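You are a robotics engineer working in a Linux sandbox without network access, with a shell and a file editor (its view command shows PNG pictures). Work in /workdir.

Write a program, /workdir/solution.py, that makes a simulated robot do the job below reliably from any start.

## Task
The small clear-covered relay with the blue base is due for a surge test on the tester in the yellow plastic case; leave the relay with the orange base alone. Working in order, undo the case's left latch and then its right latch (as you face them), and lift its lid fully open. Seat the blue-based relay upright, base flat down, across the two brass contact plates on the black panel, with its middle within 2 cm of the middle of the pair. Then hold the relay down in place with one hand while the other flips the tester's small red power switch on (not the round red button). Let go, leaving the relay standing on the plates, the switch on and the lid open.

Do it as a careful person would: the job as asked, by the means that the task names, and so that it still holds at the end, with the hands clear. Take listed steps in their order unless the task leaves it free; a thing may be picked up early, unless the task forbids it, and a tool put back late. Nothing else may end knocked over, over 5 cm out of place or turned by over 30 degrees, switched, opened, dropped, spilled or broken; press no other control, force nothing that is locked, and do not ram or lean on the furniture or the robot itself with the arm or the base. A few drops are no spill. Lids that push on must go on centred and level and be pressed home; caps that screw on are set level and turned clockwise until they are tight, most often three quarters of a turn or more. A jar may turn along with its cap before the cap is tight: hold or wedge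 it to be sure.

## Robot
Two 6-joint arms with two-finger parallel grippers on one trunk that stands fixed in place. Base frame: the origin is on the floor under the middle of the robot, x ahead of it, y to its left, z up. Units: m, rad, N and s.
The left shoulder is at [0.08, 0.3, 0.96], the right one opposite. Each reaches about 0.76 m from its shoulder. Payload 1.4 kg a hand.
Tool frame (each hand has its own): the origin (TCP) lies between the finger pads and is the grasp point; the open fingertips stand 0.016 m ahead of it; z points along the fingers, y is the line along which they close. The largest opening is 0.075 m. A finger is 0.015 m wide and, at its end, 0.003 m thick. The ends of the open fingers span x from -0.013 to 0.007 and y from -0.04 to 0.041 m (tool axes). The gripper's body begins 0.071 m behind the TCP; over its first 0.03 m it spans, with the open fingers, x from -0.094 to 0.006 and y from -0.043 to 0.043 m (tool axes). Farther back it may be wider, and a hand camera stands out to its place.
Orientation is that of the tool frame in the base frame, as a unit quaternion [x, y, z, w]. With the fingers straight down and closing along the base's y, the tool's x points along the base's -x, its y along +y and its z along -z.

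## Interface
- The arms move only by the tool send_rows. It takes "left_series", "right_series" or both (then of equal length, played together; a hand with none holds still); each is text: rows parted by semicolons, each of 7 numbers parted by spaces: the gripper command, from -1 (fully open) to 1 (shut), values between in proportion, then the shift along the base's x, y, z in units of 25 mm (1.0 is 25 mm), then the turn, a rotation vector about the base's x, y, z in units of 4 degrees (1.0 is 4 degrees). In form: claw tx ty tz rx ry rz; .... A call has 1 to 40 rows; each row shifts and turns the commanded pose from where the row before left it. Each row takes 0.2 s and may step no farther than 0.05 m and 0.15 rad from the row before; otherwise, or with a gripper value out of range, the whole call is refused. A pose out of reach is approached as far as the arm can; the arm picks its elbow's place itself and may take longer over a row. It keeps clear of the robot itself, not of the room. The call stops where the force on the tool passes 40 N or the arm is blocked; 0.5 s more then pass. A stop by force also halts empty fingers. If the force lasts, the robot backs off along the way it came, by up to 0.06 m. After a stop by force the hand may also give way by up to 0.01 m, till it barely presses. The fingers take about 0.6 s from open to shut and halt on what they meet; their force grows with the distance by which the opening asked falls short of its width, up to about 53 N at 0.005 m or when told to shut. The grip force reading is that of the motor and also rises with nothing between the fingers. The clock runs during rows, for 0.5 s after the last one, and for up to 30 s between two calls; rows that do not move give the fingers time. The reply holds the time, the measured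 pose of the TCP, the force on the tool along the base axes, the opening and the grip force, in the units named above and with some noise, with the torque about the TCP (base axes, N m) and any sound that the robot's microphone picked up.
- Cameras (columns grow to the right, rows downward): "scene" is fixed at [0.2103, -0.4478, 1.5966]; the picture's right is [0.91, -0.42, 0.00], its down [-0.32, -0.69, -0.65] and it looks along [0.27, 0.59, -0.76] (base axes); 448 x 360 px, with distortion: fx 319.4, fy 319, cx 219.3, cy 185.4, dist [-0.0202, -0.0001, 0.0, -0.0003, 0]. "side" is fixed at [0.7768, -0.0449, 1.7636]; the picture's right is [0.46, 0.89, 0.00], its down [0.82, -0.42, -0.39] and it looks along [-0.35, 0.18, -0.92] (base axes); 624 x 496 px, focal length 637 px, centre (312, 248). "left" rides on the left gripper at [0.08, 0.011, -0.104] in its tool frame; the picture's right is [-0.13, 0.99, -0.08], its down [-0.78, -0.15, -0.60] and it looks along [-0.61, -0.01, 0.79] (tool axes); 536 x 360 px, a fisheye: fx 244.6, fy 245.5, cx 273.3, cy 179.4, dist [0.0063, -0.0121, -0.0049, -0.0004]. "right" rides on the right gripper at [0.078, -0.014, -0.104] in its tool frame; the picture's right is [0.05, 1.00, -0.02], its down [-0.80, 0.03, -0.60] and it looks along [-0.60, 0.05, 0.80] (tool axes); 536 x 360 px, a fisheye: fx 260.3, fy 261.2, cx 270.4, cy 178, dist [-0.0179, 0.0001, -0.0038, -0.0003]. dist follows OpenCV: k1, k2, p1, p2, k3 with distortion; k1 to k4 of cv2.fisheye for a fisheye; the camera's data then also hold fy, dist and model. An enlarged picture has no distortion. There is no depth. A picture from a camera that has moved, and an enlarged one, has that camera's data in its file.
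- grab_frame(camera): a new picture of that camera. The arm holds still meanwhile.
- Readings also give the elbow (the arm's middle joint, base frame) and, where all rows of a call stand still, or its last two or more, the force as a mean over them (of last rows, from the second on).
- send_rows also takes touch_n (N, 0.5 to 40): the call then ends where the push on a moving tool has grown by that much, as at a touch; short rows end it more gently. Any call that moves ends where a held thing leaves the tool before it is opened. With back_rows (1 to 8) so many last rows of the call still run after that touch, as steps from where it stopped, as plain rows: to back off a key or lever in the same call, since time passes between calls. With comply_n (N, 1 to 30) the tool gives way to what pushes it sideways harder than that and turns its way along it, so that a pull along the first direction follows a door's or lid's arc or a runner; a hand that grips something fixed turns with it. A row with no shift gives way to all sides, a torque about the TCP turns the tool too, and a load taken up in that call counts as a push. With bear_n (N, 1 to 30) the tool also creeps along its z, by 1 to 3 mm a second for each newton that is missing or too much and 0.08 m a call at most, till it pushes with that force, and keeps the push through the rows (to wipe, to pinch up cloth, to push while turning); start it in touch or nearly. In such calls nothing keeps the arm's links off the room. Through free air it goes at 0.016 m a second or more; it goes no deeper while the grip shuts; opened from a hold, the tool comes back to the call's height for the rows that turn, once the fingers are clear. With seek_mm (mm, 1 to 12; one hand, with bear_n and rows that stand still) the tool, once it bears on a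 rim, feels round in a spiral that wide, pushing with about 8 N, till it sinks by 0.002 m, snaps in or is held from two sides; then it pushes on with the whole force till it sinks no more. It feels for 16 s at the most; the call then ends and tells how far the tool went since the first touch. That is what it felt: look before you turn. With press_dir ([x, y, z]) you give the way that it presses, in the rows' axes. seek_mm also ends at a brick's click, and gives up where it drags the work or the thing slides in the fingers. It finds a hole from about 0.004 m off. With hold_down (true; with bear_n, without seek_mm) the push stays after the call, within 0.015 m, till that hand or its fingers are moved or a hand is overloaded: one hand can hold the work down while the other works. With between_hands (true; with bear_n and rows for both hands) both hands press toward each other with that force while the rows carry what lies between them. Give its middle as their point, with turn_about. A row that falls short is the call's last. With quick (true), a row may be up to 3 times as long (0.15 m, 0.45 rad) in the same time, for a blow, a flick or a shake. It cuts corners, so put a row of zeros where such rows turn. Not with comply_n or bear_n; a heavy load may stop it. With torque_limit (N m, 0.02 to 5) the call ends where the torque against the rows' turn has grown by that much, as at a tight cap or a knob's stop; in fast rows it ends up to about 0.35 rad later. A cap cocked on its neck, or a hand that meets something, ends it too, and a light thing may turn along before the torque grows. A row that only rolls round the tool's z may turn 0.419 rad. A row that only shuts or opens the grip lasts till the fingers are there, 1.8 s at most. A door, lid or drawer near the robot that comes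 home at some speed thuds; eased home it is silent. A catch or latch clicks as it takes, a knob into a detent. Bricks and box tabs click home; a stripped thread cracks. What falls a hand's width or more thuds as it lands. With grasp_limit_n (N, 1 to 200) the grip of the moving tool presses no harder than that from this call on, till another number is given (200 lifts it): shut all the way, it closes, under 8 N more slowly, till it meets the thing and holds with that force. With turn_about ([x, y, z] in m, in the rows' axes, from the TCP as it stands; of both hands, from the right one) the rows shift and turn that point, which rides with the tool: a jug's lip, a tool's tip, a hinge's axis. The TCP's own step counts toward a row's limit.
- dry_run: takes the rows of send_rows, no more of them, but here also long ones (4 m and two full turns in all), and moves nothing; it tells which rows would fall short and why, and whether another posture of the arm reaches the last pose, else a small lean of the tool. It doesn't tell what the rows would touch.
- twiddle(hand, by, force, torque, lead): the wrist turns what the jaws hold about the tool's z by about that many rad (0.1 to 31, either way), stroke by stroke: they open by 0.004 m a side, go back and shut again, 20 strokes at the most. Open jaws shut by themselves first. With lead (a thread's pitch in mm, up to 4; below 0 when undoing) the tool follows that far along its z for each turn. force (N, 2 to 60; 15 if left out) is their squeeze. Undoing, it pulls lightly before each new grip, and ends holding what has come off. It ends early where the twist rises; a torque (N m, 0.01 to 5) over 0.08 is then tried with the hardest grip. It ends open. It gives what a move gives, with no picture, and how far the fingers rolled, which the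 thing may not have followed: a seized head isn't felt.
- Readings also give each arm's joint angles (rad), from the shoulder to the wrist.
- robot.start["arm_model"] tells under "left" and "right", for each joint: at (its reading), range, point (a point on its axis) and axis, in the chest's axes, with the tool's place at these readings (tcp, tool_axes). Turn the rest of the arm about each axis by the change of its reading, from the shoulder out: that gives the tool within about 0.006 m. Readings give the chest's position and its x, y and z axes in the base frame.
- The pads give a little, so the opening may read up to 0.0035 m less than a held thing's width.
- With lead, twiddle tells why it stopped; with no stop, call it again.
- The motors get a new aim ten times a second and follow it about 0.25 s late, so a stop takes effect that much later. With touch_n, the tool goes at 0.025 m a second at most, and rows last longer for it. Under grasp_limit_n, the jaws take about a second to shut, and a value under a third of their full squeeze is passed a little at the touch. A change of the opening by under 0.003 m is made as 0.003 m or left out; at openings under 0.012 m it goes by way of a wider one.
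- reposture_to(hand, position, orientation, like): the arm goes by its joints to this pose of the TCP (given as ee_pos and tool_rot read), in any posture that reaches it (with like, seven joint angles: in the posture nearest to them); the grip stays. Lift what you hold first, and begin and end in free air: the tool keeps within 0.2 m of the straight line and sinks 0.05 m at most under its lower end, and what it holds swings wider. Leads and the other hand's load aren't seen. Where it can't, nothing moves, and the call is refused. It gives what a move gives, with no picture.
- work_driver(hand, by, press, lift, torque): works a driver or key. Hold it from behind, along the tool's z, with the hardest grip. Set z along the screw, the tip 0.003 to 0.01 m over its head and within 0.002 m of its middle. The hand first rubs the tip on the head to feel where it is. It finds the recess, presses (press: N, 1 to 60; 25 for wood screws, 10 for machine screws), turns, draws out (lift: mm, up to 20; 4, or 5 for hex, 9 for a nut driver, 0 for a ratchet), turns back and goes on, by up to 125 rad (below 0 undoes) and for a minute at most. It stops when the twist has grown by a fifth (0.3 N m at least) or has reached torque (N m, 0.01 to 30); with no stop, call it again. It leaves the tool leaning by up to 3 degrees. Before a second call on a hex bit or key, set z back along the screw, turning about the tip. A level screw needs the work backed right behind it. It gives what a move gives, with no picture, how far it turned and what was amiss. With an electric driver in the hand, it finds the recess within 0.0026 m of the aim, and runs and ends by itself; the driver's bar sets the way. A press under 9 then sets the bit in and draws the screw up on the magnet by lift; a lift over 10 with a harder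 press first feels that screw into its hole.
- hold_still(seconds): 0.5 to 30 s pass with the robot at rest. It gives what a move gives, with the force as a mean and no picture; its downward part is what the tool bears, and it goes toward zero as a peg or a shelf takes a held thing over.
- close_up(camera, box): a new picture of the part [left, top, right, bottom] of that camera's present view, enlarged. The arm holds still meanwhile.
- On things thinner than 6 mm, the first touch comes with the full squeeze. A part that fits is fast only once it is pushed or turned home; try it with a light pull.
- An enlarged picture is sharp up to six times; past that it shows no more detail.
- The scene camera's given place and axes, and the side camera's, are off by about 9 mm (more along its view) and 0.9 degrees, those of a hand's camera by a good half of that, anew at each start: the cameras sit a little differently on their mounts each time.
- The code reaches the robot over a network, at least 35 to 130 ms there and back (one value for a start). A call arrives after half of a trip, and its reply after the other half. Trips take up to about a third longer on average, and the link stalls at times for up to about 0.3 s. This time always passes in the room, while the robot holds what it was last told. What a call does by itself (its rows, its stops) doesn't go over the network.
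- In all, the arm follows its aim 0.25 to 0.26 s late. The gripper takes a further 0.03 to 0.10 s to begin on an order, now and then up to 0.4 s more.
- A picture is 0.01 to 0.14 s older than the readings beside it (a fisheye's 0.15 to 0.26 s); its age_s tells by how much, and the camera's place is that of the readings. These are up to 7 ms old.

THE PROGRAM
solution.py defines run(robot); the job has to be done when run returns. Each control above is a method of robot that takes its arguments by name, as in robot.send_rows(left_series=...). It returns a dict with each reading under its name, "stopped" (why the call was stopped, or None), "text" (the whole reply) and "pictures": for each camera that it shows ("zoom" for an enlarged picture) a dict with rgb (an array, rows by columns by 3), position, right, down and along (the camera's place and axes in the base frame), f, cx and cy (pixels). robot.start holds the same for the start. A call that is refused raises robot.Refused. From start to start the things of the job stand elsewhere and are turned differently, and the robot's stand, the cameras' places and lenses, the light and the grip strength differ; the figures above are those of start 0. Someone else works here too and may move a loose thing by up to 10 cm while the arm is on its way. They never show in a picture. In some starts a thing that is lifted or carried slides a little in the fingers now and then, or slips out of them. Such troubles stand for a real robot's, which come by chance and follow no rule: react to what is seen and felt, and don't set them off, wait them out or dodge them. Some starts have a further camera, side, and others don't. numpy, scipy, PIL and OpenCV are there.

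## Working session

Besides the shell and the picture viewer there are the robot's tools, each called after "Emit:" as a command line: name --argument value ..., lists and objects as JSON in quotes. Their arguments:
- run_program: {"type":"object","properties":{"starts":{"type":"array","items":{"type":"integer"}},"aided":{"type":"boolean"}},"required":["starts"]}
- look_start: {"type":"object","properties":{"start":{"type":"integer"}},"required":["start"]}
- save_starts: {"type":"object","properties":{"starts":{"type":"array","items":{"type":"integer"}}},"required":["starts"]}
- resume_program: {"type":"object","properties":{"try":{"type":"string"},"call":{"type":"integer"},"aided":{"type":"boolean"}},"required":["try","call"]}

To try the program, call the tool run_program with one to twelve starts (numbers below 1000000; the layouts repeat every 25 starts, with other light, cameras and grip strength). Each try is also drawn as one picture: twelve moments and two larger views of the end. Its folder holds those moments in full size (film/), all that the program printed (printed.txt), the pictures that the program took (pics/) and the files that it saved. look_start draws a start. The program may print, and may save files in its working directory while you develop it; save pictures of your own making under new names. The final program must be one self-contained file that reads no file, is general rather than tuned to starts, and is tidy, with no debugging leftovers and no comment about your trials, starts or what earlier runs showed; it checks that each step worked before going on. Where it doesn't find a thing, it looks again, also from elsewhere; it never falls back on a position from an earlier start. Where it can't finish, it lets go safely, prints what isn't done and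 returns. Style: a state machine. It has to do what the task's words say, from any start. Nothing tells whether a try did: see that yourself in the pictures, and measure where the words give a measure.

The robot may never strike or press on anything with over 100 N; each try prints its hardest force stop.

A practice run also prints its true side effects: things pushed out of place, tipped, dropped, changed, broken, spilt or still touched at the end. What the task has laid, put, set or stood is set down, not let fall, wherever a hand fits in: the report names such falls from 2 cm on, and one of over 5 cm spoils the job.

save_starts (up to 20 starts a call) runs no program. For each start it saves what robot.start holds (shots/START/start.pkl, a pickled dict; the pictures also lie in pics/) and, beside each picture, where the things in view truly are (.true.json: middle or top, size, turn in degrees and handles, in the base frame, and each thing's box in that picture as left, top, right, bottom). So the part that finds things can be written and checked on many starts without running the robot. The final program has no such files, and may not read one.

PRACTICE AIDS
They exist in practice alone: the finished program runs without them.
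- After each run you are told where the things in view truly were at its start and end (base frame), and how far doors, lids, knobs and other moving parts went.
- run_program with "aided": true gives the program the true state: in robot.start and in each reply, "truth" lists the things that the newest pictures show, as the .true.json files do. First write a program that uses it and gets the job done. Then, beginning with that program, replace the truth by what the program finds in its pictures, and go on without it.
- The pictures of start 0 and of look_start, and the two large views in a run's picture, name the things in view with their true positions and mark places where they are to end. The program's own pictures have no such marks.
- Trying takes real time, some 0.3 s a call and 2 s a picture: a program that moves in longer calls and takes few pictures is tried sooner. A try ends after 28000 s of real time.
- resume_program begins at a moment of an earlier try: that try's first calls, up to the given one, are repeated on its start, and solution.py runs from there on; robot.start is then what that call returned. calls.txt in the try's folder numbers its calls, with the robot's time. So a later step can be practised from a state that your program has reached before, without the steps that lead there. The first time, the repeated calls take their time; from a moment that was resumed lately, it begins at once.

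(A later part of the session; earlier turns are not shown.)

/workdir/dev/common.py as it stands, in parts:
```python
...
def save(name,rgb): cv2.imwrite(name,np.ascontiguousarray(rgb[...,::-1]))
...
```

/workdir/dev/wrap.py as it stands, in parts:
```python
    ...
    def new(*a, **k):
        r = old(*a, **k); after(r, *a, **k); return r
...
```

```bash
cd /workdir && python3 -c "
from PIL import Image
import glob
a=[Image.open(f) for f in ['runs/045_start233/film/09_256s.png','runs/045_start233/film/10_302s.png','runs/045_start233/film/11_344s.png']+sorted(glob.glob('runs/045_start235/film/*'))[9:12]]
print([i.size for i in a])
w,h=a[0].size
o=Image.new('RGB',(3*560,2*500))
for k,i in enumerate(a):
    w,h=i.size
    o.paste(i.crop((int(w*.25),int(h*.3),int(w*.88),h)).resize((560,500),Image.LANCZOS),(k%3*560,k//3*500))
o.save('dev/v/chk45.png')
"; sed -n 150,195p runs/045_start235/calls.txt | tr '\n' ';'; cat dev/wrap.py
```

```text
[(640, 400), (640, 400), (640, 400), (640, 400), (640, 400), (640, 400)]
150 305.5 s send_rows;151 305.6 s grab_frame;152 308.7 s close_up;153 312.2 s send_rows;154 312.3 s grab_frame;155 315.9 s close_up;156 319.4 s send_rows;157 320.2 s send_rows;158 321.0 s send_rows;159 321.8 s send_rows;160 322.5 s send_rows;161 323.3 s send_rows;162 324.1 s send_rows;163 324.9 s send_rows;164 325.7 s send_rows;165 329.7 s send_rows;166 331.0 s send_rows;167 331.8 s send_rows;168 332.6 s send_rows;169 333.4 s send_rows;170 334.2 s send_rows;171 335.0 s send_rows;172 335.8 s send_rows;173 336.6 s send_rows;174 337.4 s send_rows;175 338.1 s send_rows;176 338.9 s send_rows;177 339.9 s send_rows;178 340.7 s send_rows;179 342.1 s send_rows;180 343.8 s send_rows;181 346.0 s send_rows;182 347.4 s send_rows;183 350.4 s send_rows;184 353.6 s send_rows;185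 353.7 s grab_frame;186 356.8 s send_rows;187 356.9 s grab_frame;188 359.8 s close_up;189 362.2 s send_rows;190 362.7 s grab_frame;191 363.2 s grab_frame;192 366.5 s send_rows;193 366.6 s grab_frame;194 369.4 s close_up;195 372.9 s send_rows;

# ---- development wrapper (not part of the final program)
import pickle, time, traceback, sys
_LOG = open('log.txt', 'w'); _T = {}; _J = []; _V = []; _P = []
np.set_printoptions(suppress=True, linewidth=200, precision=1)
def _log(*a): print(f'[{_J[0].scene.rig.robot._n if _J else 0}]', *a, file=_LOG, flush=True)
def _true_case():
    try:
        a, b = (np.array(_T[f'surge counter tester {k} latch']['pivot']) for k in ('left', 'right')); hp = np.array(_T['surge counter tester lid']['pivot'])
        y = hp - (a + b) / 2; y[2] = 0; x = unit(unit(b - a) + np.cross(unit(y), Z)); y = np.cross(Z, x)
        return Pose(hp - 0.113 * y - 0.1 * Z, np.c_[x, y, Z])
    except KeyError: return None
def _truth():
    C = _true_case(); s = ''
    if C:
        s = f'TRUE case {C.p*1000} {bearing(C.R[:,0])/DEG:.1f}'
        for k, t in _T.items():
            if 'volt' in k: s += f" {k[:3]} {C.local(np.array(t['centre']))*1000} yaw {(t['yaw']-bearing(C.R[:,0])/DEG)%90:.0f} tilt {t['tilt']}"
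            elif 'now' in t and 'black' not in k: s += f" {k.replace('surge counter tester ','')[:5]}={t['now']}"
    return s
def _loc(pose, tip=False):
    T = _J[0].scene.tester or Pose(); P = T.inverse() @ pose; z = P.R[:, 2]
    return f"{(P(TIP) if tip else P.p)*1000} h{bearing(z)/DEG-90:.0f} t{np.arccos(np.clip(-z[2],-1,1))/DEG:.0f} y{bearing(P.R[:,0])/DEG:.0f}"
def _wrap(owner, name, after):
    old = getattr(owner, name) if owner else globals()[name]
    def new(*a, **k):
        r = old(*a, **k); after(r, *a, **k); return r
    setattr(owner, name, new) if owner else globals().__setitem__(name, new)
def _call(r, rig, control, **kw):
    for t in r.get('truth', []) or []: _T[t['name']] = t
    C = _true_case()
    if C and '24 volt relay' in _T:
        now = np.r_[C.p, C.local(np.array(_T['24 volt relay']['centre']))]
        if _P and (norm((now - _P[0])[3:]) > 0.004 and not any(len(a.load) for a in _J[0].scene.arms) and norm(np.array(_T['24 volt relay']['centre']) - _P[1]) > 0.002): _log('   MOVED relay', now[3:] * 1000, 'tilt', _T['24 volt relay']['tilt']); _P.clear()
        if not _P or any(len(a.load) for a in _J[0].scene.arms): _P[:] = [now, np.array(_T['24 volt relay']['centre'])]
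    if control == 'send_rows':
        side = 'left' if 'left_series' in kw else 'right'; arm = getattr(_J[0].scene, side)
        who = [f.name for f in traceback.extract_stack() if f.name not in ('new', '_call', 'send', 'line', 'run', '_dropping')][-2:]
        T = _J[0].scene.tester or Pose()
        _log('  ', side[0], '/'.join(who), kw[side + '_series'].count(';') + 1, 'tip', _loc(arm.pose(), True), 'F', np.array(r[side + '_force']) @ T.R, f'gap {arm.gap()*1000:.1f}', r.get('heard') or '', r['stopped'] or '')
_wrap(Rig, 'call', _call)
_Q = []
def _rows(r, rig, control, **kw):
    if control == 'send_rows':
        side = 'left' if 'left_series' in kw else 'right'; arm = getattr(_J[0].scene, side)
        _Q.append(dict(n=rig.robot._n, side=side, rows=kw[side + '_series'], who=[f.name for f in traceback.extract_stack()][-8:], aim=(arm.aim.p, arm.aim.R), foot=arm.foot, load=len(arm.load),
                       **{k: r[side + '_' + k] for k in ('ee_pos', 'tool_rot', 'force', 'wrist_torque', 'joint angles')}, stopped=r['stopped'], t=r['t']))
_wrap(Rig, 'call', _rows)
def _view(v, cam, *a): v.n, v.name = cam.rig.robot._n, cam.name; _V.append(v); v.fits = []; v.masks = [[]]; v.truth = dict(_T); v.tester = _J[0].scene.tester; v.lid = _J[0].scene.lid
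_wrap(Camera, 'view', _view)
_wrap(Scene, 'masked', lambda r, s, v: v.masks.append(r.hidden))
def _fit(r, view, model, guess, *a, **k):
    who = [f.name for f in traceback.extract_stack(limit=8) if f.name not in ('new', '_fit', '<genexpr>', '<listcomp>', 'best_of')][-1]
    if who not in ('find_relay', 'find_tester', 'support', 'measure_lid'):
        _log('   fit', who, view.name, f'{r[1]:.2f}', 'moved', (r[0].p - guess.p) * 1000, rotation_vector(r[0].R @ guess.R.T) / DEG)
        view.fits.append((who, (view.pose.p, view.pose.R), (r[0].p, r[0].R), r[1]))
_wrap(None, 'fit', _fit)
_wrap(None, 'find_tester', lambda r, v: _log('   find_tester', v.name, f'{r[1]:.2f}', r[0] and (r[0].p * 1000, round(bearing(r[0].R[:, 0]) / DEG, 1))))
def _fr(r, v, c, T, floor, *a):
    if r[0]: _log('   find_relay', v.name, c.__name__, f'{r[1]:.2f}', _loc(r[0])); v.fits.append((c.__name__, (v.pose.p, v.pose.R), (r[0].p, r[0].R), r[1]))
_wrap(None, 'find_relay', _fr)
_wrap(None, 'lid_angle', lambda r, *a: _log('   lid', round(r / DEG), _truth()))
_wrap(None, 'hasp_hangs_open', lambda r, *a: _log('   hasp', int(r), _truth()))
_wrap(Job, 'look_at_relay', lambda r, j, arm, **k: _log('   relay', _loc(j.scene.relay), _truth()))
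_wrap(Arm, 'correct', lambda r, arm, m: _log('   corr', arm.side[0], 'bias', arm.bias / DEG, 'offset', arm.offset * 1000, 'skew', rotation_vector(arm.skew) / DEG))
for _s in State:
    if _s is not State.DONE: _wrap(Job, _s.name.lower(), lambda r, j, s=_s: _log('==', s.name, '->', r.name, f'cpu {time.process_time():.0f} t {j.scene.rig.readings["t"]:.0f}', _truth()))
_STOP = ''
def _stop(r, j, *a): assert not (_STOP and State[_STOP] in j.done), 'enough'
_wrap(Job, 'clear_hands', _stop)
_let_go = Job.let_go
def _lg(j): _log('!! SETBACK', sys.exc_info()[1], _truth()); _J.append(1); assert len(_J) <= _MAXSET + 1, 'enough'; _let_go(j)
Job.let_go = _lg
_MAXSET = 99
def run(robot):
    job = Job(robot); _J.append(job)
    try: job.run()
    except AssertionError: print('aborted')
    finally:
        print('calls', robot._n, 'cpu', round(time.process_time()))
        pickle.dump(_Q, open('rows.pkl', 'wb'))
        pickle.dump([dict(n=v.n, name=v.name, pose=(v.pose.p, v.pose.R), fits=v.fits, truth=v.truth, lid=v.lid, tester=v.tester and (v.tester.p, v.tester.R), hidden=[c.normals for c in v.masks[-1]]) for v in _V], open('views.pkl', 'wb'))
```

View /workdir/dev/v/chk45.png

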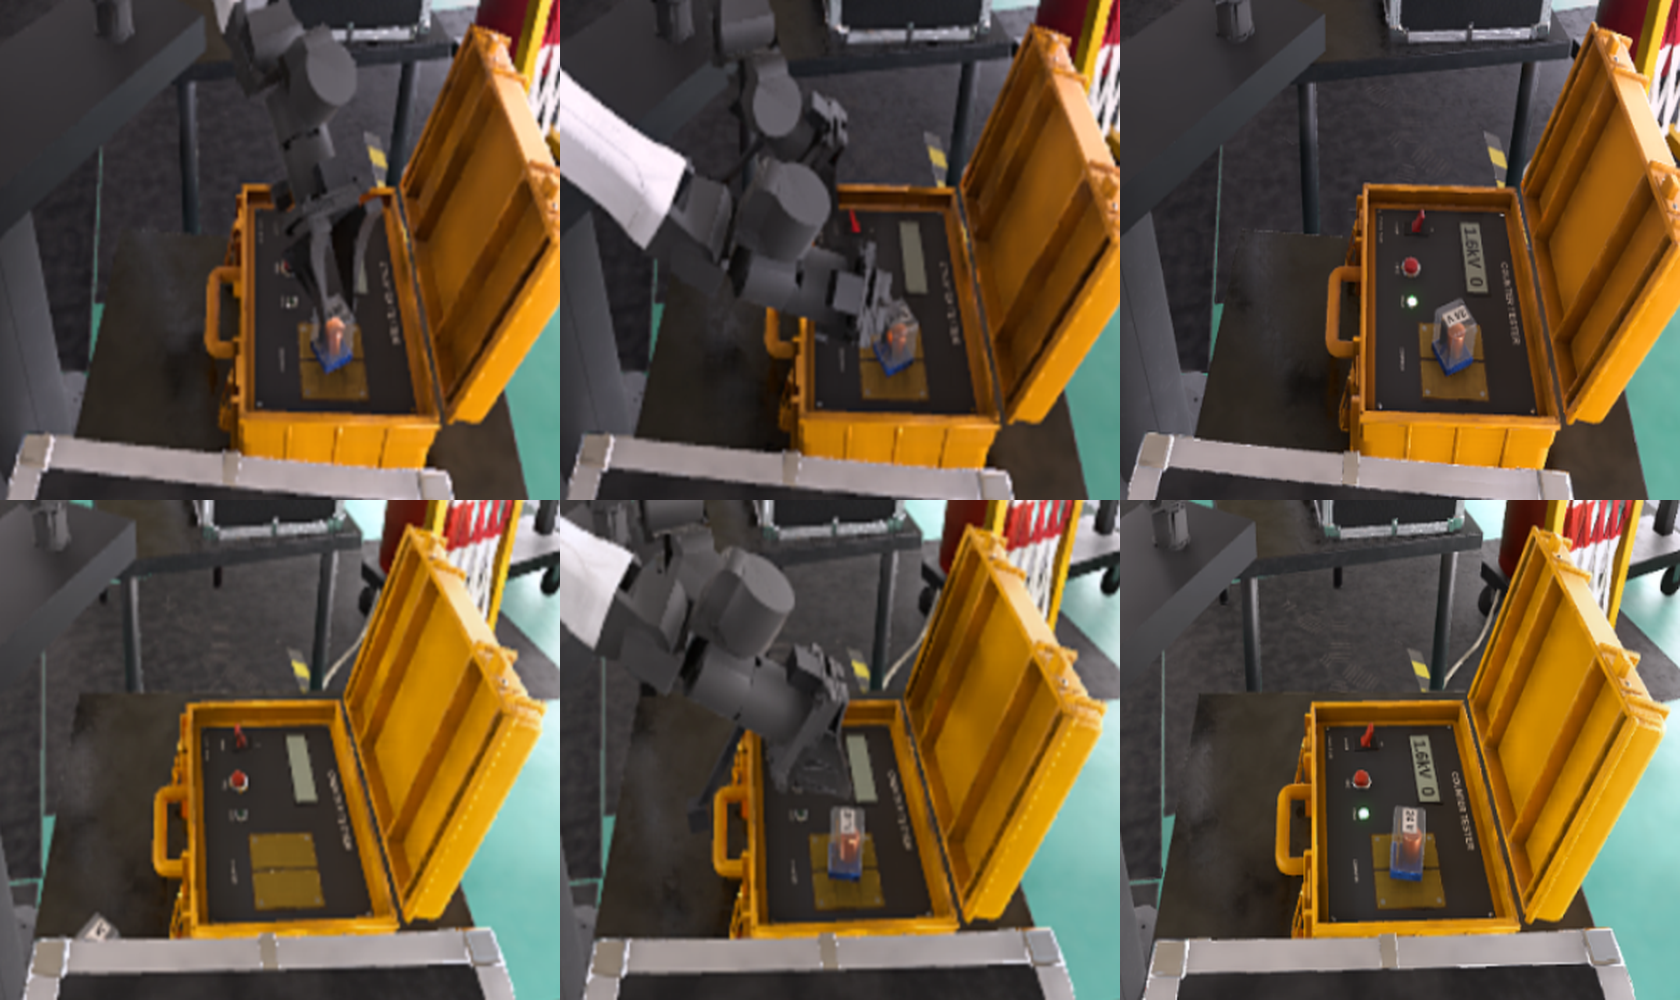

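```bash
cd /workdir && cmp solution.py runs/045_start235/solution.py && cmp solution.py runs/044_start212/solution.py && echo "unchanged" && grep -H . runs/04[45]_start*/printed.txt; grep -n -i -E "debug|todo|trial|earlier run|start [0-9]" solution.py
```

```text
unchanged
runs/044_start217/printed.txt:Setback in switching on while the relay is held down: the left arm was stopped: stopped in row 1 (left hand): the force on the tool passed its limit at 40 N (the readings are from after the stop); the commanded pose is now the measured one.
runs/045_start229/printed.txt:Setback in undoing the left latch: the right arm was stopped: stopped in row 1 (right hand): the force on the tool passed its limit at 40 N (the readings are from after the stop); the commanded pose is now the measured one.
runs/045_start233/printed.txt:Setback in seating the relay on the plates: nothing takes the relay's weight.
runs/045_start235/printed.txt:Setback in setting the relay aside: the relay has moved.
```

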